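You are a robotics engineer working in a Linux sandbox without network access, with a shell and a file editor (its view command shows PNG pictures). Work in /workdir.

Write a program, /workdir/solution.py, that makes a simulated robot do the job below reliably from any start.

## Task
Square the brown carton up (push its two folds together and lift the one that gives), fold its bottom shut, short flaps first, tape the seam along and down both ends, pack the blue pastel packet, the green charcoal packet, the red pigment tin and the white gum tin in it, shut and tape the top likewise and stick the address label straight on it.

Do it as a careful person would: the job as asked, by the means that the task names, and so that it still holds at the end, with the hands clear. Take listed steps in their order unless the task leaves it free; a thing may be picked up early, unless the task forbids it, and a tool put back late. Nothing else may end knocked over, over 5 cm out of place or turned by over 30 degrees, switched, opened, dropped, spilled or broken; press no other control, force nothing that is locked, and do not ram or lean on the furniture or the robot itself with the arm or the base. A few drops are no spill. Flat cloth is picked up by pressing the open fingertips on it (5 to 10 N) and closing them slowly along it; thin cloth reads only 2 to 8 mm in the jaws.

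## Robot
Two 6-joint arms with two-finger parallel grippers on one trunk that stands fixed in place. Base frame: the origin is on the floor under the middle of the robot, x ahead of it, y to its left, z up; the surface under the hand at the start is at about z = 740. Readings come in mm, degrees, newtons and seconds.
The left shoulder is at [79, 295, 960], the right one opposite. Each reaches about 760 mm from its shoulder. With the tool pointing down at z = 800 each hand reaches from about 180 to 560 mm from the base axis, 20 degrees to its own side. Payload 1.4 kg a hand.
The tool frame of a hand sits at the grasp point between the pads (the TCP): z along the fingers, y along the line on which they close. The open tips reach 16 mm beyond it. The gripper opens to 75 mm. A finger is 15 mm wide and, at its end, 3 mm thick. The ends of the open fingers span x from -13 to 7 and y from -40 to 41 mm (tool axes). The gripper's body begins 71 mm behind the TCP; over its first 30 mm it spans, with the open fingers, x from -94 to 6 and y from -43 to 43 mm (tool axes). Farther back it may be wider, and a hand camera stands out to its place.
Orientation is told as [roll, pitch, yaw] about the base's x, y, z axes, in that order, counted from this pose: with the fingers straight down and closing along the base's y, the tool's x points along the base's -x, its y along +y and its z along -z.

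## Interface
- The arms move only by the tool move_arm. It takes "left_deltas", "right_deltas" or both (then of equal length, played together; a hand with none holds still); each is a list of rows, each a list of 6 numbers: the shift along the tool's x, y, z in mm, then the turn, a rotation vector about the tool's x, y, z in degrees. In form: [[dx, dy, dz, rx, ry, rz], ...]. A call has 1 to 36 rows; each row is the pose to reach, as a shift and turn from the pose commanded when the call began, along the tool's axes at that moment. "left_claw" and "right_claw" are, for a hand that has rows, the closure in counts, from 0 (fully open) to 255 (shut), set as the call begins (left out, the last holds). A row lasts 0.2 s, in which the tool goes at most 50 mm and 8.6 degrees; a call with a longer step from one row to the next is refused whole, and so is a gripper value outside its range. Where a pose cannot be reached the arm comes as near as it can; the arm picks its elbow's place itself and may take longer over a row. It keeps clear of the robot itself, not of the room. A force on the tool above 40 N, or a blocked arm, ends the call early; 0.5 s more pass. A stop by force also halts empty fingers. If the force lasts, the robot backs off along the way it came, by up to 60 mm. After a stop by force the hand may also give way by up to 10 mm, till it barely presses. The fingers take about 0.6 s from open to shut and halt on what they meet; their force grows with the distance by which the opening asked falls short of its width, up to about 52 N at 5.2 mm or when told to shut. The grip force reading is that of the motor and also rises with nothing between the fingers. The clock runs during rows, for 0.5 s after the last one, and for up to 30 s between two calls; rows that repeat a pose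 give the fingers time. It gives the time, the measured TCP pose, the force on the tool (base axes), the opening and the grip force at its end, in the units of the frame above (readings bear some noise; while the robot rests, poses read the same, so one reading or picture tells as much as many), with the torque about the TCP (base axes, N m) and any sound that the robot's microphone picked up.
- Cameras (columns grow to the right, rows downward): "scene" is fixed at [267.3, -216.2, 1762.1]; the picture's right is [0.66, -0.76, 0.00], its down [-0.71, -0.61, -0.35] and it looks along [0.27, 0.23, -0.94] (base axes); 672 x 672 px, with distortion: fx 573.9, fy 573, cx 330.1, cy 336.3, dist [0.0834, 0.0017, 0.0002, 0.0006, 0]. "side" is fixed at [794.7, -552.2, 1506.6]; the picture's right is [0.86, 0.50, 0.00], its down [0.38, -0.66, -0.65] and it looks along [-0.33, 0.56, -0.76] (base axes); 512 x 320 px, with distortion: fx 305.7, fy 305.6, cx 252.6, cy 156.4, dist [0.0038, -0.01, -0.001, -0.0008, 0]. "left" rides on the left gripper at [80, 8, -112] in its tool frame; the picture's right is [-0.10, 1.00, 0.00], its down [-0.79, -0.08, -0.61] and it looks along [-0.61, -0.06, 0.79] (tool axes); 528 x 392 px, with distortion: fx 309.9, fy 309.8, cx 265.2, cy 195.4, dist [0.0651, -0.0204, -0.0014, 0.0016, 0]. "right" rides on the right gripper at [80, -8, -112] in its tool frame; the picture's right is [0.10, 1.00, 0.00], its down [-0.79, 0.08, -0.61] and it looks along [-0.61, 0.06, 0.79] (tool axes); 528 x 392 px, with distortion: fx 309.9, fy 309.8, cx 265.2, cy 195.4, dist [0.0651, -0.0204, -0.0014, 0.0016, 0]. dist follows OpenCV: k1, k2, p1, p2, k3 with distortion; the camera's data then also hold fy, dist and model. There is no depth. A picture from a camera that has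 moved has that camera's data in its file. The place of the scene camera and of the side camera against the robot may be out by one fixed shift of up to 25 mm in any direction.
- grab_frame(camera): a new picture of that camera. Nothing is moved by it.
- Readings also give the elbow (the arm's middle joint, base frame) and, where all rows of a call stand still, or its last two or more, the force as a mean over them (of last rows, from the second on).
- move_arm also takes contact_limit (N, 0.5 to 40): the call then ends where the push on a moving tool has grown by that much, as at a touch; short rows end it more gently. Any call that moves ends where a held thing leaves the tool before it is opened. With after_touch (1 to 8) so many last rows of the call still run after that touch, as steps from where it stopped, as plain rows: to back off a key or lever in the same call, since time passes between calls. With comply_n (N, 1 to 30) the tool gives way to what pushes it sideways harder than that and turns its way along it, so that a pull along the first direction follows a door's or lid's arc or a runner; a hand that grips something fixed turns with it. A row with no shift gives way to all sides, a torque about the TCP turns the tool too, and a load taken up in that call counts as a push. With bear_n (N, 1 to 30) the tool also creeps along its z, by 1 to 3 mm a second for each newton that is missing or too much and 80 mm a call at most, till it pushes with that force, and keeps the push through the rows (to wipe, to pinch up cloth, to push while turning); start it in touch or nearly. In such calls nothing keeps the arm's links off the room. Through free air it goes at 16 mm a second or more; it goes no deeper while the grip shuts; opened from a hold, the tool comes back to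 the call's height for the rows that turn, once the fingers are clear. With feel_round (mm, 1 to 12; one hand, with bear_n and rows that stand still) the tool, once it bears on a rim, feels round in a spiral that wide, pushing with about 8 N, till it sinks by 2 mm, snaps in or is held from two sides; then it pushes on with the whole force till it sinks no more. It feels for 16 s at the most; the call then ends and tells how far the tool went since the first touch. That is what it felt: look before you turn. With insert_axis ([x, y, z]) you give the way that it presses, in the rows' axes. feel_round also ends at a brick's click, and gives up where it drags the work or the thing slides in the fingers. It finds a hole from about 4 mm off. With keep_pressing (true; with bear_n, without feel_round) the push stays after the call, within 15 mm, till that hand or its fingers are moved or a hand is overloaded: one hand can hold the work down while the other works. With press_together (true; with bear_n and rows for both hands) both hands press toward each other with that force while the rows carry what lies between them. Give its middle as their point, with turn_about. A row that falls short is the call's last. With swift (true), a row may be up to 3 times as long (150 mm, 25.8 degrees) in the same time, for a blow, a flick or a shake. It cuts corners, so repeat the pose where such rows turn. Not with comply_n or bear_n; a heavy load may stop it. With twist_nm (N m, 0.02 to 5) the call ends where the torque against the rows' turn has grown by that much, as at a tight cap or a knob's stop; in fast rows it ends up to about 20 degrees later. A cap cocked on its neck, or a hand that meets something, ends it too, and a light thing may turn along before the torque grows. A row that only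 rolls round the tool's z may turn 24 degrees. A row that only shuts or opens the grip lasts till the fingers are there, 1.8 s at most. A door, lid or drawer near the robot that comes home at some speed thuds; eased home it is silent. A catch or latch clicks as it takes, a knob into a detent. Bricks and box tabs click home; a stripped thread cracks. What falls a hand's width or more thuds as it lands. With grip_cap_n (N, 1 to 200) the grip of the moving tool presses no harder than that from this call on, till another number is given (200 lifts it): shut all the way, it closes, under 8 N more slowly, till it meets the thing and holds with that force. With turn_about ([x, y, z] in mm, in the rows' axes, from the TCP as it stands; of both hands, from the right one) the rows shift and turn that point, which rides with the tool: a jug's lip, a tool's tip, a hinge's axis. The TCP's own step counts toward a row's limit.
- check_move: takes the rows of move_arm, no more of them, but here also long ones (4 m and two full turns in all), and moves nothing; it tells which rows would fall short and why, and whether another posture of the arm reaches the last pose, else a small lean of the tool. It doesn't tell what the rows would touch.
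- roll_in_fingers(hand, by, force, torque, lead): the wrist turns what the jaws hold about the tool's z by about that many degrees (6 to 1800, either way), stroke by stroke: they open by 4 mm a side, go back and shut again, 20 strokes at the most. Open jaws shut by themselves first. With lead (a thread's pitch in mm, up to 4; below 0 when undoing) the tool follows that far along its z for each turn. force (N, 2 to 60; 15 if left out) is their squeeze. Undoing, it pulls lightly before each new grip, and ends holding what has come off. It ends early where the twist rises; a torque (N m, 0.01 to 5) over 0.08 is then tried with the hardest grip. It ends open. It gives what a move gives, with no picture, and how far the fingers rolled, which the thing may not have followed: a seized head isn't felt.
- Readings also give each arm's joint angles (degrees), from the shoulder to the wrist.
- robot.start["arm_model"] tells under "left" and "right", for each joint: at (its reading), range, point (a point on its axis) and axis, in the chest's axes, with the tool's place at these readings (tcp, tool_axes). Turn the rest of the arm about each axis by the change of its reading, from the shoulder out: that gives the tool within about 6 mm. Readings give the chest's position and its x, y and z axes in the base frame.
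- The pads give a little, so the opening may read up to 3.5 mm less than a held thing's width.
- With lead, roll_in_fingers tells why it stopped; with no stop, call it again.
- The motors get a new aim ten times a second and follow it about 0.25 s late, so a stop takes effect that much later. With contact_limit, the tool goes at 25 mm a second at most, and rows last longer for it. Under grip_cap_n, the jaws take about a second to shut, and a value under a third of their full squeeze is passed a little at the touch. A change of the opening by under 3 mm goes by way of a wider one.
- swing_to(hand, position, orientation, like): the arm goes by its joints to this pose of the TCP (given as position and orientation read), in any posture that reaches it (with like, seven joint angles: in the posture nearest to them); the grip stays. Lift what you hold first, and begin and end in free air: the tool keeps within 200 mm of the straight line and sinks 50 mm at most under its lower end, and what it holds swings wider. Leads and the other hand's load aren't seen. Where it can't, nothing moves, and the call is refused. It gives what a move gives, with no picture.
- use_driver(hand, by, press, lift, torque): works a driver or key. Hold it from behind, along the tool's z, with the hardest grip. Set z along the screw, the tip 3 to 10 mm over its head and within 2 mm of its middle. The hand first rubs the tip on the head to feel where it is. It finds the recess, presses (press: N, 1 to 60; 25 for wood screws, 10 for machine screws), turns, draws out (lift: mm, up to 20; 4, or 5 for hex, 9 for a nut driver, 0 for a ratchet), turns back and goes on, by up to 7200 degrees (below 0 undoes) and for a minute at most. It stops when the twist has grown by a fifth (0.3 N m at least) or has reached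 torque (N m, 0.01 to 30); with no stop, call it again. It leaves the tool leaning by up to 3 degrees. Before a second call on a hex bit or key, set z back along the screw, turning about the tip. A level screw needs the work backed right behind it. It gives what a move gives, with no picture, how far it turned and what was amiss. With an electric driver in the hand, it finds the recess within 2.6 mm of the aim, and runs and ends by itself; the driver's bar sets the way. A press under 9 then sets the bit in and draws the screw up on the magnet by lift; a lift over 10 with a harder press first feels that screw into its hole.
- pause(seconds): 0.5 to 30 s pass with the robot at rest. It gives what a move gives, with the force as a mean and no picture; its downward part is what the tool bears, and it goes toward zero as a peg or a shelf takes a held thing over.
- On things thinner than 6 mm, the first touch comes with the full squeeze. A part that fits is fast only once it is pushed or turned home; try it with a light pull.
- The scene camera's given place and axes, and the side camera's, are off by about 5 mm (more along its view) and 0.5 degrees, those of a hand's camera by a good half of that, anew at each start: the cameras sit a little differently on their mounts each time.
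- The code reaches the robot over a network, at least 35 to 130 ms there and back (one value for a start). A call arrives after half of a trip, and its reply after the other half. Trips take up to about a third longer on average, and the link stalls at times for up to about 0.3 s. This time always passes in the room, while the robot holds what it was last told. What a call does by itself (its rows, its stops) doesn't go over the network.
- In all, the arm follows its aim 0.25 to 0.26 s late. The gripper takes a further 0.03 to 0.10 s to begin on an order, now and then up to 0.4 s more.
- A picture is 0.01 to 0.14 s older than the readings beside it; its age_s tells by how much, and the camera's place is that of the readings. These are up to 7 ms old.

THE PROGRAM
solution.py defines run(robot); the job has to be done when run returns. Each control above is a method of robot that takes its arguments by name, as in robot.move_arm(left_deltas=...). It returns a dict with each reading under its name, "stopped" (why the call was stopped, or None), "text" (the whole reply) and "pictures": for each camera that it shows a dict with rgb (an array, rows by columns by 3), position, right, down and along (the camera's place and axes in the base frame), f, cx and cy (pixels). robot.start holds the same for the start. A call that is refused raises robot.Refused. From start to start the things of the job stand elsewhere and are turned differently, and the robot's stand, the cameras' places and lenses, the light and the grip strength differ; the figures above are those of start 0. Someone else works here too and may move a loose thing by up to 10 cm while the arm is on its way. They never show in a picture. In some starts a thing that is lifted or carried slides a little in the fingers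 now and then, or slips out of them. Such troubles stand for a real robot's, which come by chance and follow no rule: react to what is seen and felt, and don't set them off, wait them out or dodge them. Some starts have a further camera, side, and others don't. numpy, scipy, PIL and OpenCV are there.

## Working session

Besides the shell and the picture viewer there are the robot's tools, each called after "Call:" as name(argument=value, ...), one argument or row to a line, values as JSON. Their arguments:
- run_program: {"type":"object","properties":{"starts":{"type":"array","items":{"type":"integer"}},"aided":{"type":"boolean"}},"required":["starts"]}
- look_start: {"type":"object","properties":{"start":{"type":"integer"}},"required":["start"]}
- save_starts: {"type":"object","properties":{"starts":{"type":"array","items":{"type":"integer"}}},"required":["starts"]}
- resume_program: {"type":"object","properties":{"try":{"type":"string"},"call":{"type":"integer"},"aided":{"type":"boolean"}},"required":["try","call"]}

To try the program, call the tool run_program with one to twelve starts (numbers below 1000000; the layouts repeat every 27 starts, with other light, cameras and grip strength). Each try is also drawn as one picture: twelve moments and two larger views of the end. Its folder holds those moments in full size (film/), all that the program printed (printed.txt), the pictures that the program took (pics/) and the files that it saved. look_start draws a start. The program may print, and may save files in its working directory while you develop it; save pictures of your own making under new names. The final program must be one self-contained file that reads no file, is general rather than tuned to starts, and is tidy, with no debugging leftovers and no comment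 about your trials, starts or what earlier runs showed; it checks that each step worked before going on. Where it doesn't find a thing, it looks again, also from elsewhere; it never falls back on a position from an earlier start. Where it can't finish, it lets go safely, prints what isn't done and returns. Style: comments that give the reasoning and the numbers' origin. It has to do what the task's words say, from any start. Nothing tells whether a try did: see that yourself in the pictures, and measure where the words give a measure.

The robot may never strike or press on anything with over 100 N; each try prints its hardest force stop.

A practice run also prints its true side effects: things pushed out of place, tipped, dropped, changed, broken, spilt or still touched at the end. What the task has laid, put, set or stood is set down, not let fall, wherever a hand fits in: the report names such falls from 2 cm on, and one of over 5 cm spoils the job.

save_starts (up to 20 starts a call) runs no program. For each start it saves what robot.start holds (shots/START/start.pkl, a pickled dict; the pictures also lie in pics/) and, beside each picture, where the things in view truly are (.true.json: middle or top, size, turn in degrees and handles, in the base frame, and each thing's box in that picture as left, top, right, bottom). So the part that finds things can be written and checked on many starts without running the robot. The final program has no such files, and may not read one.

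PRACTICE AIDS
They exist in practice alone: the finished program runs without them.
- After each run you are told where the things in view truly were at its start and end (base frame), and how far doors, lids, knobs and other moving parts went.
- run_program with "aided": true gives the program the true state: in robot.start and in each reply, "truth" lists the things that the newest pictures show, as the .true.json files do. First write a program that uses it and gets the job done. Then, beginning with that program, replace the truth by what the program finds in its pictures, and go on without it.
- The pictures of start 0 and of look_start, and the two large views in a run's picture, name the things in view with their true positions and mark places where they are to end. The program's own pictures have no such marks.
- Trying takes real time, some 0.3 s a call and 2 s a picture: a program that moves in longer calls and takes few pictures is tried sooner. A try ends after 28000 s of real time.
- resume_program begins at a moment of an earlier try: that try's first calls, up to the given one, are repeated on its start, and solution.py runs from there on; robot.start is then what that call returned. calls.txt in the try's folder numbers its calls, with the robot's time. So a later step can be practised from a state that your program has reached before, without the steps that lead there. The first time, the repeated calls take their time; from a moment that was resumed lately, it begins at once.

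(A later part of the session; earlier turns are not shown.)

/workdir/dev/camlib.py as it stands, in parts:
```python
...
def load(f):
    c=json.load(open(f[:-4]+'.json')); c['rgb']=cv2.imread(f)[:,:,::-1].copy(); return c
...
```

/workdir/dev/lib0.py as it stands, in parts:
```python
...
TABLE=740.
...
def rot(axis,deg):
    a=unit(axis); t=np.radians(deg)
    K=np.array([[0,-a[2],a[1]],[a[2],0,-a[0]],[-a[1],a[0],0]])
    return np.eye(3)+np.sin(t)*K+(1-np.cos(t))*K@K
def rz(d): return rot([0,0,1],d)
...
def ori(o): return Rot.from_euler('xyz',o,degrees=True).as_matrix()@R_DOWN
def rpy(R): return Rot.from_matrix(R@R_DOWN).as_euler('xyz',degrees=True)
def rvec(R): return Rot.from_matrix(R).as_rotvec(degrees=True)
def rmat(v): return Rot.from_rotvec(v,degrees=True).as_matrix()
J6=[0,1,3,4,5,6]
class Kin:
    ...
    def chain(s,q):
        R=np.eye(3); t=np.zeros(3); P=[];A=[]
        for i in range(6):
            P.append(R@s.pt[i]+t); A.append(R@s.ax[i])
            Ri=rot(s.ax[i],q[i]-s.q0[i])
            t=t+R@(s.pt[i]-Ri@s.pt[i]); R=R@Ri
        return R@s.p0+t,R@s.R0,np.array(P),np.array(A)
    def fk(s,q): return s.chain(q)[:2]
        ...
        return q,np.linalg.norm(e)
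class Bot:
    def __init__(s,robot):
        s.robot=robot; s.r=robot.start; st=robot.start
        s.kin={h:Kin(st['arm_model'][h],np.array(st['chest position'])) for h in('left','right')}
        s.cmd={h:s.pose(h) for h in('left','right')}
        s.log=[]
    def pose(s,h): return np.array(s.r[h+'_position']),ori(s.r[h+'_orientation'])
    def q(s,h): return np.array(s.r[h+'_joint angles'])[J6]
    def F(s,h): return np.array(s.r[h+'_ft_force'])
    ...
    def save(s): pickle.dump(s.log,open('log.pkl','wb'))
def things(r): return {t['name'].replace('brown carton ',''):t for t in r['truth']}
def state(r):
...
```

View /workdir/v/a.png

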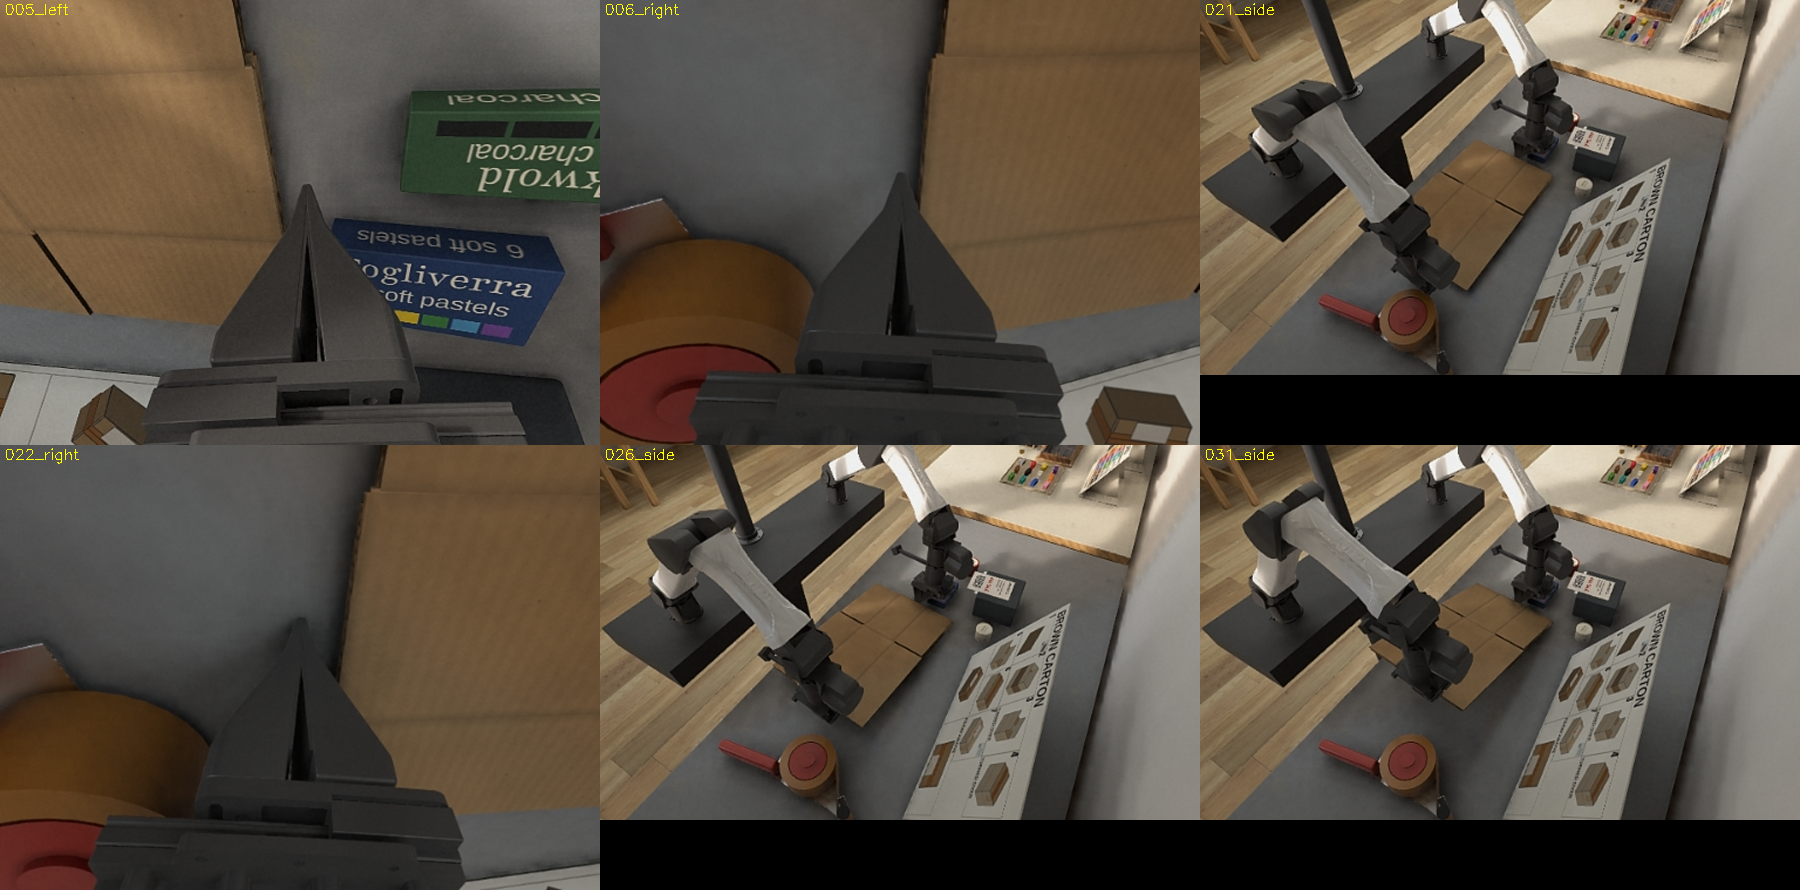

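```bash
cd /workdir
python3 - <<'E'
s=open('/workdir/dev/lib0.py').read()
a=s.index('class Bot:'); b=s.index('def things(r)')
new='''KP=np.array([80,80,80,10,10,10.])
DB=np.array([.3,1.2,.7,.9,.85,.85])
TIP=np.array([-3,0,16.])
HANDS=('left','right')
class Bot:
    def __init__(s,robot):
        s.robot=robot; s.r=robot.start; st=robot.start
        s.kin={h:Kin(st['arm_model'][h],np.array(st['chest position'])) for h in HANDS}
        s.cmd={h:s.q(h) for h in HANDS}; s.des=dict(s.cmd)
        s.W={h:np.zeros(3) for h in HANDS}; s.dir={h:np.zeros(6) for h in HANDS}
        s.off={h:np.zeros(6) for h in HANDS}; s.pt={h:TIP.copy() for h in HANDS}
        s.log=[]
    def q(s,h): return np.array(s.r[h+'_joint angles'])[J6]
    def pose(s,h):
        R=ori(s.r[h+'_orientation']); return np.array(s.r[h+'_position'])+R@s.pt[h],R
    def aim(s,h):
        p,R=s.kin[h].fk(s.des[h]); return p+R@s.pt[h],R
    def F(s,h): return np.array(s.r[h+'_ft_force'])
    def rec(s,tag=''):
        s.log.append(dict(tag=tag,r={k:v for k,v in s.r.items() if k not in('pictures','text')},cmd=dict(s.cmd),des=dict(s.des),dir=dict(s.dir)))
    def ik(s,h,p,R,q=None):
        q,e=s.kin[h].ik(np.array(p,float)-R@s.pt[h],R,s.des[h] if q is None else q)
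        if e>2: print('UNREACHABLE',h,np.array(p),rpy(R),q,round(e))
        return q
    def give(s,h,q,F):
        p,R,P,A=s.kin[h].chain(q)
        return np.degrees(np.cross(A,p+R@s.pt[h]-P)@F/1000/KP)
    def Fext(s,h):
        p,R,P,A=s.kin[h].chain(s.q(h)); J=np.cross(A,p+R@s.pt[h]-P)/1000
        w=1/(KP*np.radians(DB))
        return np.linalg.lstsq(J*w[:,None],KP*np.radians(s.cmd[h]-s.q(h)-s.off[h])*w,rcond=None)[0]
    def play(s,paths,claw={},fric=1.,**kw):
        """paths: hand -> list of (q_des, force)"""
        n=max(len(v) for v in paths.values()); C={}
        for h,v in paths.items():
            v=list(v)+[v[-1]]*(n-len(v)); out=[s.cmd[h]]; prev=s.des[h]; d=s.dir[h].copy()
            for q,F in v:
                dq=q-prev; d=np.where(np.abs(dq)>0.01,np.sign(dq),d); prev=q
                out.append(np.clip(q+s.off[h]+fric*d*DB+s.give(h,q,F),s.kin[h].lim[:,0]+.3,s.kin[h].lim[:,1]-.3))
            C[h]=out; s.des[h]=prev; s.W[h]=v[-1][1]; s.dir[h]=d
        return s.send(C,claw,**kw)
    def send(s,C,claw={},**kw):
        rows={h:[] for h in C}; n=len(next(iter(C.values())))
        for i in range(1,n):
            m=1
            for h,v in C.items():
                a,b=s.kin[h].fk(v[i-1]),s.kin[h].fk(v[i])
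                m=max(m,int(np.ceil(np.linalg.norm(a[0]-b[0])/46)),int(np.ceil(np.linalg.norm(rvec(a[1].T@b[1]))/8.1)))
            for h,v in C.items(): rows[h]+=[v[i-1]+(v[i]-v[i-1])*k/m for k in range(1,m+1)]
        n=len(next(iter(rows.values())))
        for k in range(0,n,36):
            a=dict(kw)
            for h,v in rows.items():
                p0,R0=s.kin[h].fk(s.cmd[h])
                a[h+'_deltas']=[[float(x) for x in np.r_[R0.T@(p-p0),rvec(R0.T@R)]] for p,R in map(s.kin[h].fk,v[k:k+36])]
                if h in claw: a[h+'_claw']=int(claw[h])
                s.cmd[h]=v[k:k+36][-1]
            s.r=s.robot.move_arm(**a); s.rec('rows')
            if s.r['stopped']:
                print('STOPPED',s.r['stopped'])
                for h in rows: s.cmd[h]=s.q(h); s.des[h]=s.q(h); s.W[h]=np.zeros(3)
                break
        return s.r
    def path(s,h,way,step=30,turn=7,n=None):
        """way: list of (p,R[,F]); straight lines from the present aim"""
        a=s.aim(h)+(s.W[h],); q=s.des[h]; out=[]
        for w in way:
            b=(np.array(w[0],float) if w[0] is not None else a[0],w[1] if len(w)>1 and w[1] is not None else a[1],np.array(w[2],float) if len(w)>2 else np.zeros(3))
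            v=rvec(a[1].T@b[1]); m=n or int(max(1,np.ceil(np.linalg.norm(b[0]-a[0])/step),np.ceil(np.linalg.norm(v)/turn),np.ceil(np.linalg.norm(b[2]-a[2])/5)))
            for k in range(1,m+1):
                q=s.ik(h,a[0]+(b[0]-a[0])*k/m,a[1]@rmat(v*k/m),q); out.append((q,a[2]+(b[2]-a[2])*k/m))
            a=b
        return out
    def jpath(s,h,p,R,seed=None):
        qb=s.ik(h,p,R,seed); qa=s.des[h]; n=int(np.abs(qb-qa).max()/5)+1
        return [(qa+(qb-qa)*k/n,np.zeros(3)) for k in range(1,n+1)]
    def go(s,h,p,R=None,F=(0,0,0),claw=None,step=30,hold=0,**kw):
        L=s.path(h,[(p,R,F)],step)
        return s.play({h:L+[L[-1]]*hold},{} if claw is None else {h:claw},**kw)
    def go2(s,wl,wr,claw={},step=30,n=None,**kw):
        return s.play({'left':s.path('left',wl,step,n=n),'right':s.path('right',wr,step,n=n)},claw,**kw)
    def goj(s,h,p,R,claw=None,seed=None): return s.play({h:s.jpath(h,p,R,seed)},{} if claw is None else {h:claw})
    def settle(s,hs=HANDS,n=3,tol=.25):
        hs=[hs] if isinstance(hs,str) else hs
        for _ in range(n):
            C={}
            for h in hs:
                e=s.des[h]-s.q(h); big=np.abs(e)>tol*np.array([1,1,1,1.5,1.5,2])
                if not big.any(): continue
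                d=np.where(big,np.sign(e),s.dir[h])
                s.off[h]=s.off[h]+np.where(big&(d==s.dir[h]),e,0)+np.where(big&(d!=s.dir[h]),.5*e,0); s.dir[h]=d
                c=s.des[h]+s.off[h]+d*DB+s.give(h,s.des[h],s.W[h]); C[h]=[s.cmd[h],c,c]
            if not C: break
            s.send(C)
    def grip(s,h,claw,n=3,**kw): return s.send({h:[s.cmd[h]]*(n+1)},{h:claw},**kw)
    def show(s,h,tag=''):
        p,R=s.pose(h)
        print(tag,h,'t',s.r['time_s'],'p',p,'rpy',rpy(R),'aim-p',s.aim(h)[0]-p,'F',s.F(h),'op',s.r[h+'_opening'],'q',s.q(h))
    def pic(s,c):
        r=s.robot.grab_frame(camera=c); s.truth=r.get('truth'); return r['pictures'][c]
    def save(s): pickle.dump(s.log,open('log.pkl','wb'))
'''
open('/workdir/dev/lib0.py','w').write(s[:a]+new+s[b:])
E
cat > dev/e2.py <<'E'
def run(robot):
    b=Bot(robot); T=things(robot.start); c=T['brown carton']
    C=np.array(c['centre']); C[2]=TABLE; u=rz(c['yaw'])@[1,0,0]; v=np.cross(Z,u); yaw=c['yaw']+90
    M=np.array([u,v,Z])
    def pr(tag):
        s=tag
        for h in HANDS:
            p,R=b.pose(h); s+=' %s %s lean %.0f F %s Fx %s'%(h[0],M@(p-C),np.degrees(np.arcsin(-R[:,2]@u)),M@b.F(h),M@b.Fext(h))
        T=things(b.r); print(s,[T[k]['now'] for k in('left wall','right wall') if k in T],T.get('brown carton',{}).get('tilt'))
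    RL=rot(v,-30)@ori([0,0,yaw]); RR=rot(v,-25)@ori([0,0,yaw])
    pl=C-135*u-25*v; prr=C+305*u-25*v
    b.go2([(pl+30*Z,RL)],[(prr+30*Z,RR)],{'left':255,'right':255}); pr('go')
    b.settle(); pr('settled')
    b.go2([(pl,RL,-3*Z)],[(prr,RR,-3*Z)],step=10); pr('down')
    b.go2([(pl+15*u,RL,-3*Z+5*u)],[(prr-15*u+1*Z,RR,-5*u)],step=5); pr('in')
    b.pic('side')
    for f in (10,15,20,25,30):
        b.go2([(pl+15*u,RL,-3*Z+f*u)],[(prr-15*u+3*Z,RR,-f*u)],n=3); pr('push %d'%f)
    b.pic('left'); b.pic('right');b.pic('side')
    for a in (3,6,10,15,20):
        b.go2([(pl+15*u,RL,-3*Z+f*u)],[(prr-15*u+170*((np.cos(np.radians(a))-1)*u+np.sin(np.radians(a))*Z),RR,-f*u+2*Z)],n=3); pr('lift %d'%a)
    b.pic('left'); b.pic('right');b.pic('side')
E
cat dev/lib0.py dev/e2.py > solution.py
```

```text
(no output)
```

Call:
run_program(
  starts=[0],
  aided=true,
)

```text
start 0: the program ran to its end; ended at 20 s after 22 calls; force stops 0; side effects: parcel is still touched; parcel back is still touched; parcel left is still touched; picture: runs/006_start0/film.png
truly, at the start (base frame, mm): brown carton middle [450.0, -11.0, 742.0], turned -94.0 degrees; blue pastel packet middle [522.0, 183.0, 752.0], turned 84.0 degrees; brown carton inside top [405.0, -9.0, 828.0], turned -94.0 degrees; green charcoal packet middle [449.0, 226.0, 751.0], turned -95.0 degrees; red pigment tin middle [548.0, 316.0, 761.0], turned -129.0 degrees; white gum tin middle [680.0, 86.0, 758.0], turned 86.0 degrees; address label middle [644.0, 208.0, 815.0], turned -85.0 degrees; brown carton front bottom flap middle [356.0, -5.0, 742.0], turned to 0.0 degrees (shut 90.0, open 0.0); brown carton back bottom flap middle [345.0, -175.0, 752.0], turned to 0.0 degrees (shut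 90.0, open 0.0); brown carton left bottom flap middle [362.0, 29.0, 749.0], turned to 0.0 degrees (shut 90.0, open 0.0); brown carton back wall middle [439.0, -181.0, 752.0], turned to 178.0 degrees (shut 90.0, open 0.0); brown carton left wall middle [452.0, 24.0, 749.0], turned to 2.0 degrees (shut 90.0, open 0.0); brown carton front top flap middle [543.0, -17.0, 742.0], turned to 0.0 degrees (shut 90.0, open 0.0); brown carton left top flap middle [542.0, 18.0, 749.0], turned to 0.0 degrees (shut 90.0, open 0.0); brown carton back top flap middle [532.0, -187.0, 752.0], turned to 0.0 degrees (shut 90.0, open 0.0); label feeder middle [670.0, 210.0, 777.0], turned -85.0 degrees
truly, at the end (base frame, mm): brown carton middle [454.0, 2.0, 742.0], turned -94.0 degrees; blue pastel packet middle [522.0, 183.0, 752.0], turned 84.0 degrees; brown carton inside top [410.0, 4.0, 829.0], turned -94.0 degrees; green charcoal packet middle [449.0, 226.0, 751.0], turned -95.0 degrees; red pigment tin middle [548.0, 316.0, 761.0], turned -129.0 degrees; white gum tin middle [680.0, 86.0, 758.0], turned 86.0 degrees; address label middle [644.0, 208.0, 815.0], turned -85.0 degrees; brown carton left wall middle [457.0, 49.0, 788.0], turned to 30.0 degrees (shut 90.0, open 0.0); brown carton right wall middle [442.0, -193.0, 785.0], turned to 30.0 degrees (shut 90.0, open 0.0); brown carton left bottom flap middle [368.0, 55.0, 788.0], turned to 0.0 degrees (shut 90.0, open 0.0); brown carton right bottom flap middle [352.0, -187.0, 784.0], turned to -0.0 degrees (shut 90.0, open 0.0); brown carton back wall middle [445.0, -145.0, 831.0], turned to 150.0 degrees (shut 90.0, open 0.0); brown carton back bottom flap middle [351.0, -139.0, 831.0], turned to 0.0 degrees (shut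 90.0, open 0.0); brown carton front bottom flap middle [361.0, 8.0, 742.0], turned to 0.0 degrees (shut 90.0, open 0.0); brown carton right top flap middle [531.0, -198.0, 784.0], turned to -0.0 degrees (shut 90.0, open 0.0); brown carton left top flap middle [547.0, 43.0, 788.0], turned to 0.0 degrees (shut 90.0, open 0.0)
truly, parts that move: brown carton front bottom flap turns from 90 (shut) to 0 (open) degrees: 0 at the start, 0 to 0 on the way, 0 at the end; brown carton back bottom flap turns from 90 (shut) to 0 (open) degrees: 0 at the start, 0 to 0 on the way, 0 at the end; brown carton left bottom flap turns from 90 (shut) to 0 (open) degrees: 0 at the start, 0 to 0 on the way, 0 at the end; brown carton back wall turns from 90 (shut) to 0 (open) degrees: 178 at the start, 150 to 178 on the way, 150 at the end; brown carton left wall turns from 90 (shut) to 0 (open) degrees: 2 at the start, 2 to 30 on the way, 30 at the end; brown carton front top flap turns from 90 (shut) to 0 (open) degrees: 0 at the start, 0 to 0 on the way, 0 at the end; brown carton left top flap turns from 90 (shut) to 0 (open) degrees: 0 at the start, 0 to 0 on the way, 0 at the end; brown carton back top flap turns from 90 (shut) to 0 (open) degrees: 0 at the start, 0 to 0 on the way, 0 at the end
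go l [-137.4  -25.1   28.8] lean -30 F [ 1.2 -3.5  0.6] Fx [0.1 0.8 1.3] r [306.1 -29.9  29.6] lean -25 F [ 1.4 -4.5  0.8] Fx [0.6 1.6 1.2] [2.0] 0
settled l [-137.4  -24.9   28.8] lean -30 F [ 0.5 -4.1  0.6] Fx [0.1 0.8 1.3] r [306.  -23.7  31.1] lean -25 F [ 0.7 -3.6  0.9] Fx [-0.7 -0.3  2.5] [2.0] 0
down l [-137.9  -29.2    3.4] lean -30 F [-0.2 -2.   6.5] Fx [ 1.2  0.9 -4.8] r [304.8 -21.7  -3.4] lean -25 F [0.7 0.4 2.5] Fx [ 0.2 -0.3 -3.1] [2.0] 0
in l [-131.9  -29.6    3.8] lean -29 F [-9.8 -6.   9.7] Fx [ 10.6   1.3 -11. ] r [278.1 -20.7  -2.1] lean -22 F [ 7.2 -4.3  0.3] Fx [-3.9 -0.8  1.3] [2.0] 0
push 10 l [-130.3  -29.6    4.3] lean -29 F [-14.4  -4.6  10.5] Fx [ 15.2   1.5 -10.5] r [276.1 -19.1  -0.5] lean -22 F [ 8.1 -0.9 -2. ] Fx [-8.9 -0.6  3.3] [2.0] 0
push 15 l [-128.8  -29.8    4.8] lean -29 F [-20.2  -6.4  10.2] Fx [ 19.9   1.6 -10.5] r [274.  -18.4  -0.3] lean -22 F [12.6  1.3 -2.8] Fx [-13.3  -0.7   3.2] [2.0] 0
push 20 l [-127.3  -30.     5.1] lean -30 F [-25.1  -3.9   8.8] Fx [ 24.4   1.6 -10. ] r [272.4 -18.3  -0.5] lean -22 F [18.1 -0.5 -1.9] Fx [-17.6  -0.9   2.5] [2.4] 0
push 25 l [-125.6  -30.2    6. ] lean -30 F [-29.5  -5.8   8.4] Fx [29.2  1.7 -9.9] r [270.4 -17.8  -0.3] lean -21 F [21.6  1.5 -1.8] Fx [-22.2  -1.    2.4] [2.5] 0
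push 30 l [-123.9  -30.2    6.4] lean -30 F [-31.8  -3.7   8.8] Fx [33.6  1.7 -9.3] r [269.  -17.4  -0.4] lean -21 F [28.4  1.3 -2.2] Fx [-26.4  -1.2   1.7] [2.5] 0
lift 3 l [-123.5  -29.9    6.4] lean -30 F [-31.6  -3.3   9.8] Fx [33.3  1.7 -8.9] r [269.6 -17.9   4.9] lean -21 F [27.3  0.6 -2.3] Fx [-26.7  -1.1   4. ] [4.1] 0
lift 6 l [-122.   -29.8    6.6] lean -30 F [-30.6  -3.6   8.4] Fx [32.7  1.6 -8. ] r [268.8 -16.6  19.4] lean -21 F [25.6  1.1  0.8] Fx [-26.5  -1.1   2.8] [9.2] 0
lift 10 l [-120.8  -29.8    6.5] lean -30 F [-31.1  -3.8   8.6] Fx [32.4  1.6 -7.7] r [267.1 -15.9  33.4] lean -21 F [24.   1.1  1.2] Fx [-26.4  -1.1   2.4] [14.1] 0
lift 15 l [-120.7  -29.8    6.4] lean -30 F [-30.9  -4.2   8.3] Fx [32.4  1.6 -7.7] r [260.6 -15.6  53.7] lean -21 F [22.5 -0.4  4. ] Fx [-24.8  -1.3  -2.2] [21.4] 0
lift 20 l [-120.6  -29.8    6.4] lean -30 F [-31.3  -3.8   8.3] Fx [32.4  1.6 -7.7] r [250.6 -15.6  74.7] lean -20 F [21.6 -0.1  6.5] Fx [-23.   -1.2  -5.7] [29.5] 0
```

```bash
cd /workdir
python3 - <<'E'
s=open('/workdir/dev/lib0.py').read()
s=s.replace("""        s.kin={h:Kin(st['arm_model'][h],np.array(st['chest position'])) for h in HANDS}
""","""        if RESUME:
            import base64
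            s.__dict__.update(pickle.loads(base64.b64decode(RESUME))); s.r={**s.r0,**st}; s.log=[]
            s.kin={h:Kin(s.model[h],s.chest) for h in HANDS}; s.rec(); return
        s.model=st['arm_model']; s.chest=np.array(st['chest position']); s.mem={}
        s.kin={h:Kin(s.model[h],s.chest) for h in HANDS}
""")
s=s.replace("""cmd=dict(s.cmd),des=dict(s.des),dir=dict(s.dir)))""","""state=pickle.dumps({k:getattr(s,k) for k in('model','chest','mem','cmd','des','W','dir','off','pt')})))""")
s+='''
def run(robot):
    b=Bot(robot)
    try: main(b)
    finally: b.save()
'''
open('/workdir/dev/lib0.py','w').write(s)
E
cat > mk.py <<'E'
import sys,pickle,base64
res=None
if len(sys.argv)>2:
    run,call=sys.argv[2],int(sys.argv[3])
    t=[float(l.split()[1]) for l in open(f'runs/{run}/calls.txt') if l.split()[0]==str(call)][0]
    L=[l for l in pickle.load(open(f'runs/{run}/log.pkl','rb')) if l['r']['time_s']<=t+.06][-1]
    st=pickle.loads(L['state']); st['r0']=L['r']; res=base64.b64encode(pickle.dumps(st))
    print('resume at',t,L['r']['time_s'])
open('solution.py','w').write('RESUME=%r\n'%res+open('dev/lib0.py').read()+open(sys.argv[1]).read())
E
cat > dev/e2.py <<'E'
def main(b):
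    T=things(b.r); c=T['brown carton']
    C=np.array(c['centre']); C[2]=TABLE; u=rz(c['yaw'])@[1,0,0]; v=np.cross(Z,u); yaw=c['yaw']+90
    M=np.array([u,v,Z]); b.mem.update(C=C,M=M,yaw=yaw)
    def pr(tag):
        s='%s t%.1f'%(tag,b.r['time_s'])
        for h in HANDS:
            p,R=b.pose(h); s+=' %s %s lean %.0f Fx %s'%(h[0],M@(p-C),np.degrees(np.arcsin(-R[:,2]@u)),M@b.Fext(h))
        T=things(b.r); print(s,[T[k]['now'] for k in('left wall','right wall') if k in T],T.get('brown carton',{}).get('tilt'))
    RL=rot(v,-35)@ori([0,0,yaw]); RR=rot(v,-25)@ori([0,0,yaw])
    pl=C-135*u-25*v; prr=C+305*u-25*v
    b.go2([(pl+30*Z,RL),(pl,RL,-3*Z)],[(prr+30*Z,RR),(prr,RR,-3*Z)],{'left':255,'right':255}); pr('go')
    b.go2([(pl+12*u,RL,-3*Z+5*u)],[(prr-15*u+1*Z,RR,-5*u)],step=5); pr('in')
    f=25
    b.go2([(pl+12*u,RL,-3*Z+f*u)],[(prr-15*u+3*Z,RR,-f*u)],n=4); pr('push %d'%f)
    def at(a,f):
        return (prr-20*u+170*((np.cos(np.radians(a))-1)*u+np.sin(np.radians(a))*Z)-min(a,10)*Z,rot(v,-25+max(0,a-20)*.4)@ori([0,0,yaw]),-f*u+1*Z)
    for a,f in ((10,22),(20,15),(30,8),(45,4),(60,2),(75,1),(90,0),(100,0)):
        b.go2([(pl+12*u,RL,-3*Z+f*u)],[at(a,f)],n=3); pr('lift %d'%a)
    b.pic('side')
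    p,R,_=at(100,0)
    for d in (20,40,70,110):
        b.go('right',p+d*u,R); pr('back %d'%d)
    b.r=b.robot.pause(seconds=5); pr('pause')
    b.pic('side')
E
python3 mk.py dev/e2.py
```

```text
(no output)
```

Call:
run_program(
  starts=[0],
  aided=true,
)

```text
start 0: the program ran to its end; ended at 25 s after 18 calls; force stops 0; side effects: none; picture: runs/007_start0/film.png
truly, at the start (base frame, mm): brown carton middle [450.0, -11.0, 742.0], turned -94.0 degrees; blue pastel packet middle [522.0, 183.0, 752.0], turned 84.0 degrees; brown carton inside top [405.0, -9.0, 828.0], turned -94.0 degrees; green charcoal packet middle [449.0, 226.0, 751.0], turned -95.0 degrees; red pigment tin middle [548.0, 316.0, 761.0], turned -129.0 degrees; white gum tin middle [680.0, 86.0, 758.0], turned 86.0 degrees; address label middle [644.0, 208.0, 815.0], turned -85.0 degrees; brown carton front bottom flap middle [356.0, -5.0, 742.0], turned to 0.0 degrees (shut 90.0, open 0.0); brown carton back bottom flap middle [345.0, -175.0, 752.0], turned to 0.0 degrees (shut 90.0, open 0.0); brown carton left bottom flap middle [362.0, 29.0, 749.0], turned to 0.0 degrees (shut 90.0, open 0.0); brown carton back wall middle [439.0, -181.0, 752.0], turned to 178.0 degrees (shut 90.0, open 0.0); brown carton left wall middle [452.0, 24.0, 749.0], turned to 2.0 degrees (shut 90.0, open 0.0); brown carton front top flap middle [543.0, -17.0, 742.0], turned to 0.0 degrees (shut 90.0, open 0.0); brown carton left top flap middle [542.0, 18.0, 749.0], turned to 0.0 degrees (shut 90.0, open 0.0); brown carton back top flap middle [532.0, -187.0, 752.0], turned to 0.0 degrees (shut 90.0, open 0.0); label feeder middle [670.0, 210.0, 777.0], turned -85.0 degrees
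truly, at the end (base frame, mm): brown carton middle [455.0, 2.0, 742.0], turned -93.0 degrees; blue pastel packet middle [522.0, 183.0, 752.0], turned 84.0 degrees; brown carton inside top [410.0, 5.0, 828.0], turned -93.0 degrees; green charcoal packet middle [449.0, 226.0, 751.0], turned -95.0 degrees; red pigment tin middle [548.0, 316.0, 761.0], turned -129.0 degrees; white gum tin middle [680.0, 86.0, 758.0], turned 86.0 degrees; address label middle [644.0, 208.0, 815.0], turned -85.0 degrees; brown carton left wall middle [458.0, 47.0, 784.0], turned to 27.2 degrees (shut 90.0, open 0.0); brown carton left bottom flap middle [368.0, 53.0, 784.0], turned to 0.0 degrees (shut 90.0, open 0.0); brown carton back wall middle [446.0, -149.0, 823.0], turned to 152.8 degrees (shut 90.0, open 0.0); brown carton back bottom flap middle [352.0, -143.0, 823.0], turned to 0.0 degrees (shut 90.0, open 0.0); brown carton right wall middle [443.0, -194.0, 781.0], turned to 27.2 degrees (shut 90.0, open 0.0); brown carton right bottom flap middle [354.0, -189.0, 781.0], turned to -0.0 degrees (shut 90.0, open 0.0); brown carton front bottom flap middle [361.0, 8.0, 742.0], turned to 0.0 degrees (shut 90.0, open 0.0); brown carton left top flap middle [547.0, 42.0, 784.0], turned to 0.0 degrees (shut 90.0, open 0.0); brown carton back top flap middle [540.0, -154.0, 823.0], turned to 0.0 degrees (shut 90.0, open 0.0)
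truly, parts that move: brown carton front bottom flap turns from 90 (shut) to 0 (open) degrees: 0 at the start, 0 to 0 on the way, 0 at the end; brown carton back bottom flap turns from 90 (shut) to 0 (open) degrees: 0 at the start, 0 to 0 on the way, 0 at the end; brown carton left bottom flap turns from 90 (shut) to 0 (open) degrees: 0 at the start, 0 to 0 on the way, 0 at the end; brown carton back wall turns from 90 (shut) to 0 (open) degrees: 178 at the start, 85.6 to 178 on the way, 152.8 at the end; brown carton left wall turns from 90 (shut) to 0 (open) degrees: 2 at the start, 2 to 94.4 on the way, 27.2 at the end; brown carton front top flap turns from 90 (shut) to 0 (open) degrees: 0 at the start, 0 to 0.5 on the way, 0.5 at the end; brown carton left top flap turns from 90 (shut) to 0 (open) degrees: 0 at the start, 0 to 0 on the way, 0 at the end; brown carton back top flap turns from 90 (shut) to 0 (open) degrees: 0 at the start, 0 to 0 on the way, 0 at the end
go t3.4 l [-138.5  -31.6    3.8] lean -35 Fx [ 1.7  1.6 -5.1] r [306.  -30.7  -3.9] lean -24 Fx [ 0.8  0.9 -2.6] [2.0] 0
in t4.8 l [-131.7  -30.3    4.6] lean -35 Fx [ 10.4   1.6 -10.2] r [279.  -25.9  -3. ] lean -22 Fx [-4.4  0.1  3.2] [2.0] 0
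push 25 t6.3 l [-125.9  -31.4    6.4] lean -35 Fx [28.9  1.9 -9.2] r [271.5 -23.8  -1.8] lean -21 Fx [-22.8  -0.1   4.5] [2.3] 0
lift 10 t7.5 l [-125.9  -30.7    6.2] lean -35 Fx [25.8  1.8 -9. ] r [271.2 -25.1  15.6] lean -21 Fx [-22.3   0.7   9. ] [8.2] 0
lift 20 t8.7 l [-127.6  -30.4    5.3] lean -35 Fx [19.   1.8 -9. ] r [265.4 -25.1  48.1] lean -22 Fx [-15.3   0.7   6.8] [19.5] 0
lift 30 t9.9 l [-129.7  -29.8    4.7] lean -35 Fx [12.6  1.7 -9.4] r [256.6 -24.9  73.7] lean -20 Fx [-8.4 -0.1  4.7] [28.6] 0
lift 45 t11.1 l [-131.2  -29.5    4.3] lean -34 Fx [ 8.9  1.7 -9.5] r [236.3 -24.3 108.8] lean -15 Fx [-6.1 -0.3  6.8] [39.2] 1
lift 60 t12.3 l [-131.5  -29.4    4.2] lean -34 Fx [ 7.2  1.6 -9.7] r [207.4 -26.3 135.7] lean -11 Fx [-4.9 -0.1  6.3] [52.5] 1
lift 75 t13.5 l [-131.9  -29.3    4.1] lean -34 Fx [ 6.2  1.6 -9.6] r [167.1 -26.2 155.2] lean -4 Fx [-3.2 -0.8  2.6] [68.7] 1
lift 90 t14.7 l [-132.5  -29.2    3.8] lean -34 Fx [ 5.2  1.6 -9.5] r [125.6 -24.4 163.2] lean 1 Fx [-3.2 -0.1 -0.3] [83.7] 0
lift 100 t15.9 l [-132.6  -29.2    3.8] lean -34 Fx [ 5.2  1.6 -9.5] r [ 95.  -28.3 160.2] lean 6 Fx [-2.8  0.3  0.5] [94.3] 1
back 20 t16.8 l [-132.5  -29.2    3.8] lean -34 Fx [ 5.2  1.6 -9.5] r [111.2 -28.5 152.3] lean 6 Fx [-1.   0.8  1.4] [89.6, 89.6] 1
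back 40 t17.6 l [-132.5  -29.2    3.8] lean -34 Fx [ 5.2  1.6 -9.5] r [129.4 -26.2 153.1] lean 6 Fx [-0.9  0.7  0.4] [82.9, 82.9] 1
back 70 t18.4 l [-132.5  -29.2    3.8] lean -34 Fx [ 5.2  1.6 -9.5] r [158.8 -26.5 152.3] lean 6 Fx [-0.7  0.7  1.2] [71.1, 71.1] 2
back 110 t19.4 l [-132.5  -29.2    3.8] lean -34 Fx [ 5.2  1.6 -9.5] r [197.  -24.5 154.7] lean 7 Fx [-0.4  0.5  0.1] [44.7, 44.7] 0
pause t24.9 l [-132.5  -29.2    3.9] lean -34 Fx [ 5.2  1.6 -9.5] r [197.1 -24.7 154.6] lean 7 Fx [-0.5  0.4  0.8] [27.2, 27.2] 0
```

```bash
cd /workdir; cat runs/007_start0/calls.txt | head -14 | tr '\n' ';'; cat > dev/e3.py <<'E'
def main(b):
    C=b.mem['C']; M=b.mem['M']; u,v,_=M; yaw=b.mem['yaw']
    def pr(tag):
        s='%s t%.1f'%(tag,b.r['time_s'])
        for h in HANDS:
            p,R=b.pose(h); s+=' %s %s Fx %s'%(h[0],M@(p-C),M@b.Fext(h))
        T=things(b.r); c=T.get('brown carton',{}); print(s,{k:t['now'] for k,t in T.items() if 'now' in t and (k in('left wall','right wall') or abs(t['now'])>1)},c.get('tilt'),c.get('centre'))
    pl,RL=b.aim('left')
    b.go('left',pl-10*u,rot(v,-62)@ori([0,0,yaw]),-3*Z); pr('lean')
    def at(a):
        return (C+115*u-25*v+170*(np.cos(np.radians(a))*u+np.sin(np.radians(a))*Z)-10*Z,rot(v,max(-60,7-(a-100)*1.2))@ori([0,0,yaw]),0*Z)
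    for a in (110,120,130):
        b.go('right',*at(a)); pr('over %d'%a)
    b.pic('side')
    for a in (120,110,100,90,80):
        b.go('right',*at(a)); pr('back %d'%a)
    b.go('right',b.aim('right')[0]+60*Z+30*u,ori([0,0,yaw])); pr('off')
    b.r=b.robot.pause(seconds=3); pr('pause')
    b.pic('side')
E
python3 mk.py dev/e3.py 007_start0 11
```

```text
1 3.4 s move_arm;2 4.8 s move_arm;3 6.3 s move_arm;4 7.5 s move_arm;5 8.7 s move_arm;6 9.9 s move_arm;7 11.1 s move_arm;8 12.3 s move_arm;9 13.5 s move_arm;10 14.7 s move_arm;11 15.9 s move_arm;12 15.9 s grab_frame;13 16.8 s move_arm;14 17.6 s move_arm;resume at 15.9 15.9
```

Call:
resume_program(
  try="007_start0",
  call=11,
  aided=true,
)

```text
start 0: the program ran to its end; ended at 32 s after 13 calls; force stops 0; side effects: order pastels is still touched; order charcoal is still touched; picture: runs/008_start0/film.png
truly, at the start (base frame, mm): brown carton middle [450.0, -11.0, 742.0], turned -94.0 degrees; blue pastel packet middle [522.0, 183.0, 752.0], turned 84.0 degrees; brown carton inside top [405.0, -9.0, 828.0], turned -94.0 degrees; green charcoal packet middle [449.0, 226.0, 751.0], turned -95.0 degrees; red pigment tin middle [548.0, 316.0, 761.0], turned -129.0 degrees; white gum tin middle [680.0, 86.0, 758.0], turned 86.0 degrees; address label middle [644.0, 208.0, 815.0], turned -85.0 degrees; brown carton front bottom flap middle [356.0, -5.0, 742.0], turned to 0.0 degrees (shut 90.0, open 0.0); brown carton back bottom flap middle [345.0, -175.0, 752.0], turned to 0.0 degrees (shut 90.0, open 0.0); brown carton left bottom flap middle [362.0, 29.0, 749.0], turned to 0.0 degrees (shut 90.0, open 0.0); brown carton back wall middle [439.0, -181.0, 752.0], turned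 to 178.0 degrees (shut 90.0, open 0.0); brown carton left wall middle [452.0, 24.0, 749.0], turned to 2.0 degrees (shut 90.0, open 0.0); brown carton front top flap middle [543.0, -17.0, 742.0], turned to 0.0 degrees (shut 90.0, open 0.0); brown carton left top flap middle [542.0, 18.0, 749.0], turned to 0.0 degrees (shut 90.0, open 0.0); brown carton back top flap middle [532.0, -187.0, 752.0], turned to 0.0 degrees (shut 90.0, open 0.0); label feeder middle [670.0, 210.0, 777.0], turned -85.0 degrees
truly, at the end (base frame, mm): brown carton middle [439.0, -22.0, 742.0], turned -100.0 degrees; blue pastel packet middle [534.0, 185.0, 752.0], turned 84.0 degrees; brown carton inside top [395.0, -15.0, 828.0], turned -100.0 degrees; green charcoal packet middle [455.0, 227.0, 751.0], turned -94.0 degrees; red pigment tin middle [548.0, 316.0, 761.0], turned -129.0 degrees; white gum tin middle [680.0, 86.0, 758.0], turned 86.0 degrees; address label middle [644.0, 208.0, 815.0], turned -85.0 degrees; brown carton left wall middle [459.0, 87.0, 828.0], turned to 82.6 degrees (shut 90.0, open 0.0); brown carton left bottom flap middle [370.0, 102.0, 828.0], turned to 0.0 degrees (shut 90.0, open 0.0); brown carton left top flap middle [547.0, 70.0, 828.0], turned to 0.8 degrees (shut 90.0, open 0.0); brown carton right wall middle [416.0, -153.0, 828.0], turned to 82.6 degrees (shut 90.0, open 0.0); brown carton back wall middle [435.0, -44.0, 914.0], turned to 97.4 degrees (shut 90.0, open 0.0); brown carton right top flap middle [504.0, -169.0, 828.0], turned to -0.0 degrees (shut 90.0, open 0.0); brown carton front bottom flap middle [347.0, -6.0, 743.0], turned to 1.1 degrees (shut 90.0, open 0.0); brown carton right bottom flap middle [327.0, -137.0, 828.0], turned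 to -0.0 degrees (shut 90.0, open 0.0); brown carton back top flap middle [528.0, -60.0, 915.0], turned to -0.7 degrees (shut 90.0, open 0.0)
truly, parts that move: brown carton front bottom flap turns from 90 (shut) to 0 (open) degrees: 0 at the start, 0 to 1.1 on the way, 1.1 at the end; brown carton back bottom flap turns from 90 (shut) to 0 (open) degrees: 0 at the start, 0 to 0 on the way, 0 at the end; brown carton left bottom flap turns from 90 (shut) to 0 (open) degrees: 0 at the start, 0 to 0 on the way, 0 at the end; brown carton back wall turns from 90 (shut) to 0 (open) degrees: 178 at the start, 45 to 178 on the way, 97.4 at the end; brown carton left wall turns from 90 (shut) to 0 (open) degrees: 2 at the start, 2 to 135 on the way, 82.6 at the end; brown carton front top flap turns from 90 (shut) to 0 (open) degrees: 0 at the start, 0 to 1.2 on the way, 1.1 at the end; brown carton left top flap turns from 90 (shut) to 0 (open) degrees: 0 at the start, 0 to 1.1 on the way, 0.8 at the end; brown carton back top flap turns from 90 (shut) to 0 (open) degrees: 0 at the start, -0.7 to 0 on the way, -0.7 at the end
 -4.] [ 37.4  64.   27.   86.1 102.7  42.6] 119
over 120 t19.8 l [-134.4  -17.8   21.7] Fx [ 1.3  0.6 -5.1] r [  5.9  26.2 138.5] Fx [-0.3 -4.4  8. ] {'left wall': 135.0, 'back wall': 45.0, 'left top flap': 1.1, 'front top flap': 1.2} 5 [485.0, -9.0, 753.0]
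UNREACHABLE right [447.  -15.1 869.3] [-12.9  -8.1  -4.3] [ 38.6  64.7  27.   85.4 104.9  44.2] 75
UNREACHABLE right [439.6 -15.  866.3] [-18.3  -5.4  -3.9] [ 39.8  65.7  27.   81.9 106.8  46. ] 92
UNREACHABLE right [432.1 -15.  863.3] [-23.6  -2.7  -3.8] [ 41.   66.7  27.   80.8 108.4  47.8] 110
UNREACHABLE right [424.7 -15.  860.2] [-29.   0.  -4.] [ 42.   67.7  27.   80.2 109.7  49.8] 129
over 130 t21.2 l [-134.6  -16.9   22.6] Fx [ 1.8  0.2 -5.9] r [ -3.3  39.6 135.3] Fx [-4.1 -2.9 -7.2] {'left wall': 135.0, 'back wall': 45.0, 'left top flap': 1.1, 'front top flap': 1.1} 5 [488.0, -8.0, 753.0]
UNREACHABLE right [447.9  -1.7 853.8] [-11.9 -12.2  -5.8] [ 40.4  69.7  20.8  88.  107.   47.6] 10
UNREACHABLE right [435.4 -20.4 865.5] [-14.5  -6.1  -4.8] [ 38.9  65.1  27.   87.9 104.6  45.2] 88
UNREACHABLE right [423.  -39.2 877.2] [-17.   0.  -4.] [ 37.4  64.   27.   86.1 102.7  42.6] 119
back 120 t22.5 l [-136.3  -16.6   23. ] Fx [ 2.8  0.3 -6.5] r [ -1.9  49.  137.7] Fx [ 0.1 -5.6 -3. ] {'left wall': 135.0, 'right wall': 135.0, 'back wall': 45.0} 5 [488.0, -6.0, 753.0]
back 110 t23.9 l [-136.3  -16.6   23. ] Fx [ 2.8  0.3 -6.5] r [ 58.  -22.8 149.8] Fx [ 0.1 -0.8 -0.2] {'left wall': 112.6, 'right wall': 112.6, 'back wall': 67.4} 0 [453.0, -14.0, 742.0]
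back 100 t24.8 l [-136.3  -16.5   22.9] Fx [ 2.8  0.3 -6.5] r [ 88.  -29.4 166.5] Fx [-1.2  1.2 -3.2] {'left wall': 103.9, 'right wall': 103.9, 'back wall': 76.1} 0 [439.0, -22.0, 742.0]
back 90 t25.9 l [-136.2  -16.5   22.8] Fx [ 2.5  0.3 -6.3] r [110.8 -26.1 176.2] Fx [-0.8  1.2 -4.2] {'left wall': 96.2, 'right wall': 96.2, 'back wall': 83.8} 0 [439.0, -22.0, 742.0]
back 80 t26.9 l [-136.2  -16.4   22.7] Fx [ 2.5  0.3 -6.3] r [139.5 -28.9 176.4] Fx [-1.1  1.8 -4.2] {'left wall': 87.2, 'right wall': 87.2, 'back wall': 92.8} 0 [439.0, -22.0, 742.0]
off t28.5 l [-136.1  -16.4   22.8] Fx [ 2.5  0.3 -6.3] r [170.8 -23.4 217.1] Fx [ 1.  -0.9  1.1] {'left wall': 82.7, 'right wall': 82.7, 'back wall': 97.3, 'front bottom flap': 1.1} 0 [439.0, -22.0, 742.0]
pause t32.0 l [-136.   -16.3   22.8] Fx [ 2.5  0.3 -6.3] r [176.6 -27.5 216.7] Fx [-0.  -0.1  1.4] {'left wall': 82.6, 'right wall': 82.6, 'back wall': 97.4, 'front bottom flap': 1.1} 0 [439.0, -22.0, 742.0]
```

```bash
cd /workdir
python3 - <<'E'
import pickle,numpy as np
np.set_printoptions(precision=2,suppress=True,linewidth=170)
for i in (0,1,2,5,9,20,33):
    s=pickle.load(open(f'shots/{i}/start.pkl','rb'))
    for h in('left','right'):
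        m=s['arm_model'][h]; P=np.array(m['point']); A=np.array(m['axis']); t=np.array(m['tcp']); R=np.array(m['tool_axes']).T
        d=-A[6] if h=='left' else A[6]
        W5=P[6]+((P[5]-P[6])@A[6])*A[6]
        print(i,h,s['chest position'],P[0],np.array([np.linalg.norm((P[1]-P[0])[:2]),P[1][2],np.linalg.norm(P[3]-P[1]),np.linalg.norm(P[4]-P[3]),np.linalg.norm(W5-P[4])]),R.T@(t-W5),
          round(np.degrees(np.arccos((P[4]-P[3])[2]/np.linalg.norm(P[4]-P[3])))-m['at'][1]-m['at'][3],2),s[h+'_position'])
    c=s['pictures']['right']; print('   ',c['f'],c['rgb'].shape,s['pictures']['scene']['f'],s['pictures']['scene']['rgb'].shape)
E
```

```text
0 left [0.1, -0.1, 960.1] [ 60.  300.  -40.9] [ 20.06   0.   263.96 252.27  74.02] [ 43.99   0.   166.29] -13.77 [323.2, 226.9, 957.0]
0 right [0.1, -0.1, 960.1] [  60.  -300.   -40.9] [ 20.01   0.   264.02 252.13  73.98] [ 44.     0.05 166.31] -13.76 [267.6, -57.8, 956.7]
    309.9 (392, 528, 3) 573.9 (672, 672, 3)
1 left [-0.1, -0.0, 959.9] [ 60.  300.  -40.9] [ 20.     0.   264.03 252.26  73.95] [ 43.97   0.05 166.31] -13.75 [262.8, 463.6, 954.5]
1 right [-0.1, -0.0, 959.9] [  60.  -300.   -40.9] [ 20.03   0.   263.95 252.28  74.  ] [ 44.08  -0.   166.36] -13.77 [309.8, -115.9, 958.1]
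    309.9 (392, 528, 3) 515.2 (672, 672, 3)
2 left [0.1, -0.1, 960.0] [ 60.  300.  -40.9] [ 20.02   0.   263.95 252.2   73.93] [ 44.01  -0.08 166.31] -13.76 [239.6, 486.4, 1000.1]
2 right [0.1, -0.1, 960.0] [  60.  -300.   -40.9] [ 19.95   0.   264.03 252.16  73.94] [ 43.99   0.06 166.38] -13.76 [310.9, -113.2, 958.5]
    309.9 (392, 528, 3) 897.9 (672, 672, 3)
5 left [-0.1, -0.1, 960.0] [ 60.  300.  -40.9] [ 19.97   0.   264.02 252.3   74.03] [ 43.97  -0.   166.3 ] -13.76 [261.3, 465.9, 954.6]
5 right [-0.1, -0.1, 960.0] [  60.  -300.   -40.9] [ 20.     0.   263.99 252.25  74.09] [ 43.95   0.06 166.23] -13.76 [312.7, -109.7, 988.1]
    309.9 (392, 528, 3) 509.8 (672, 672, 3)
9 left [0.1, -0.1, 960.0] [ 60.  300.  -40.9] [ 19.95   0.   264.04 252.21  73.97] [ 44.02   0.08 166.28] -13.75 [283.9, 429.2, 955.2]
9 right [0.1, -0.1, 960.0] [  60.  -300.   -40.9] [ 19.97   0.   263.98 252.26  74.03] [ 44.04  -0.01 166.29] -13.77 [334.3, -207.7, 958.2]
    309.9 (392, 528, 3) 622.9 (672, 672, 3)
20 left [-0.0, 0.0, 960.0] [ 60.  300.  -40.9] [ 20.06   0.   263.99 252.24  73.96] [ 44.02  -0.05 166.28] -13.75 [249.0, 476.6, 1016.6]
20 right [-0.0, 0.0, 960.0] [  60.  -300.   -40.9] [ 20.02   0.   264.   252.21  73.98] [ 44.04  -0.03 166.27] -13.76 [268.4, -66.9, 990.0]
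    309.9 (392, 528, 3) 897.9 (672, 672, 3)
33 left [0.1, -0.0, 960.0] [ 60.  300.  -40.9] [ 19.96   0.   263.99 252.29  73.98] [ 44.06  -0.   166.34] -13.77 [242.1, 488.1, 1010.9]
33 right [0.1, -0.0, 960.0] [  60.  -300.   -40.9] [ 19.96   0.   264.02 252.25  74.  ] [ 43.95   0.1  166.3 ] -13.75 [261.0, -81.4, 1000.0]
    309.9 (392, 528, 3) 897.9 (672, 672, 3)
```

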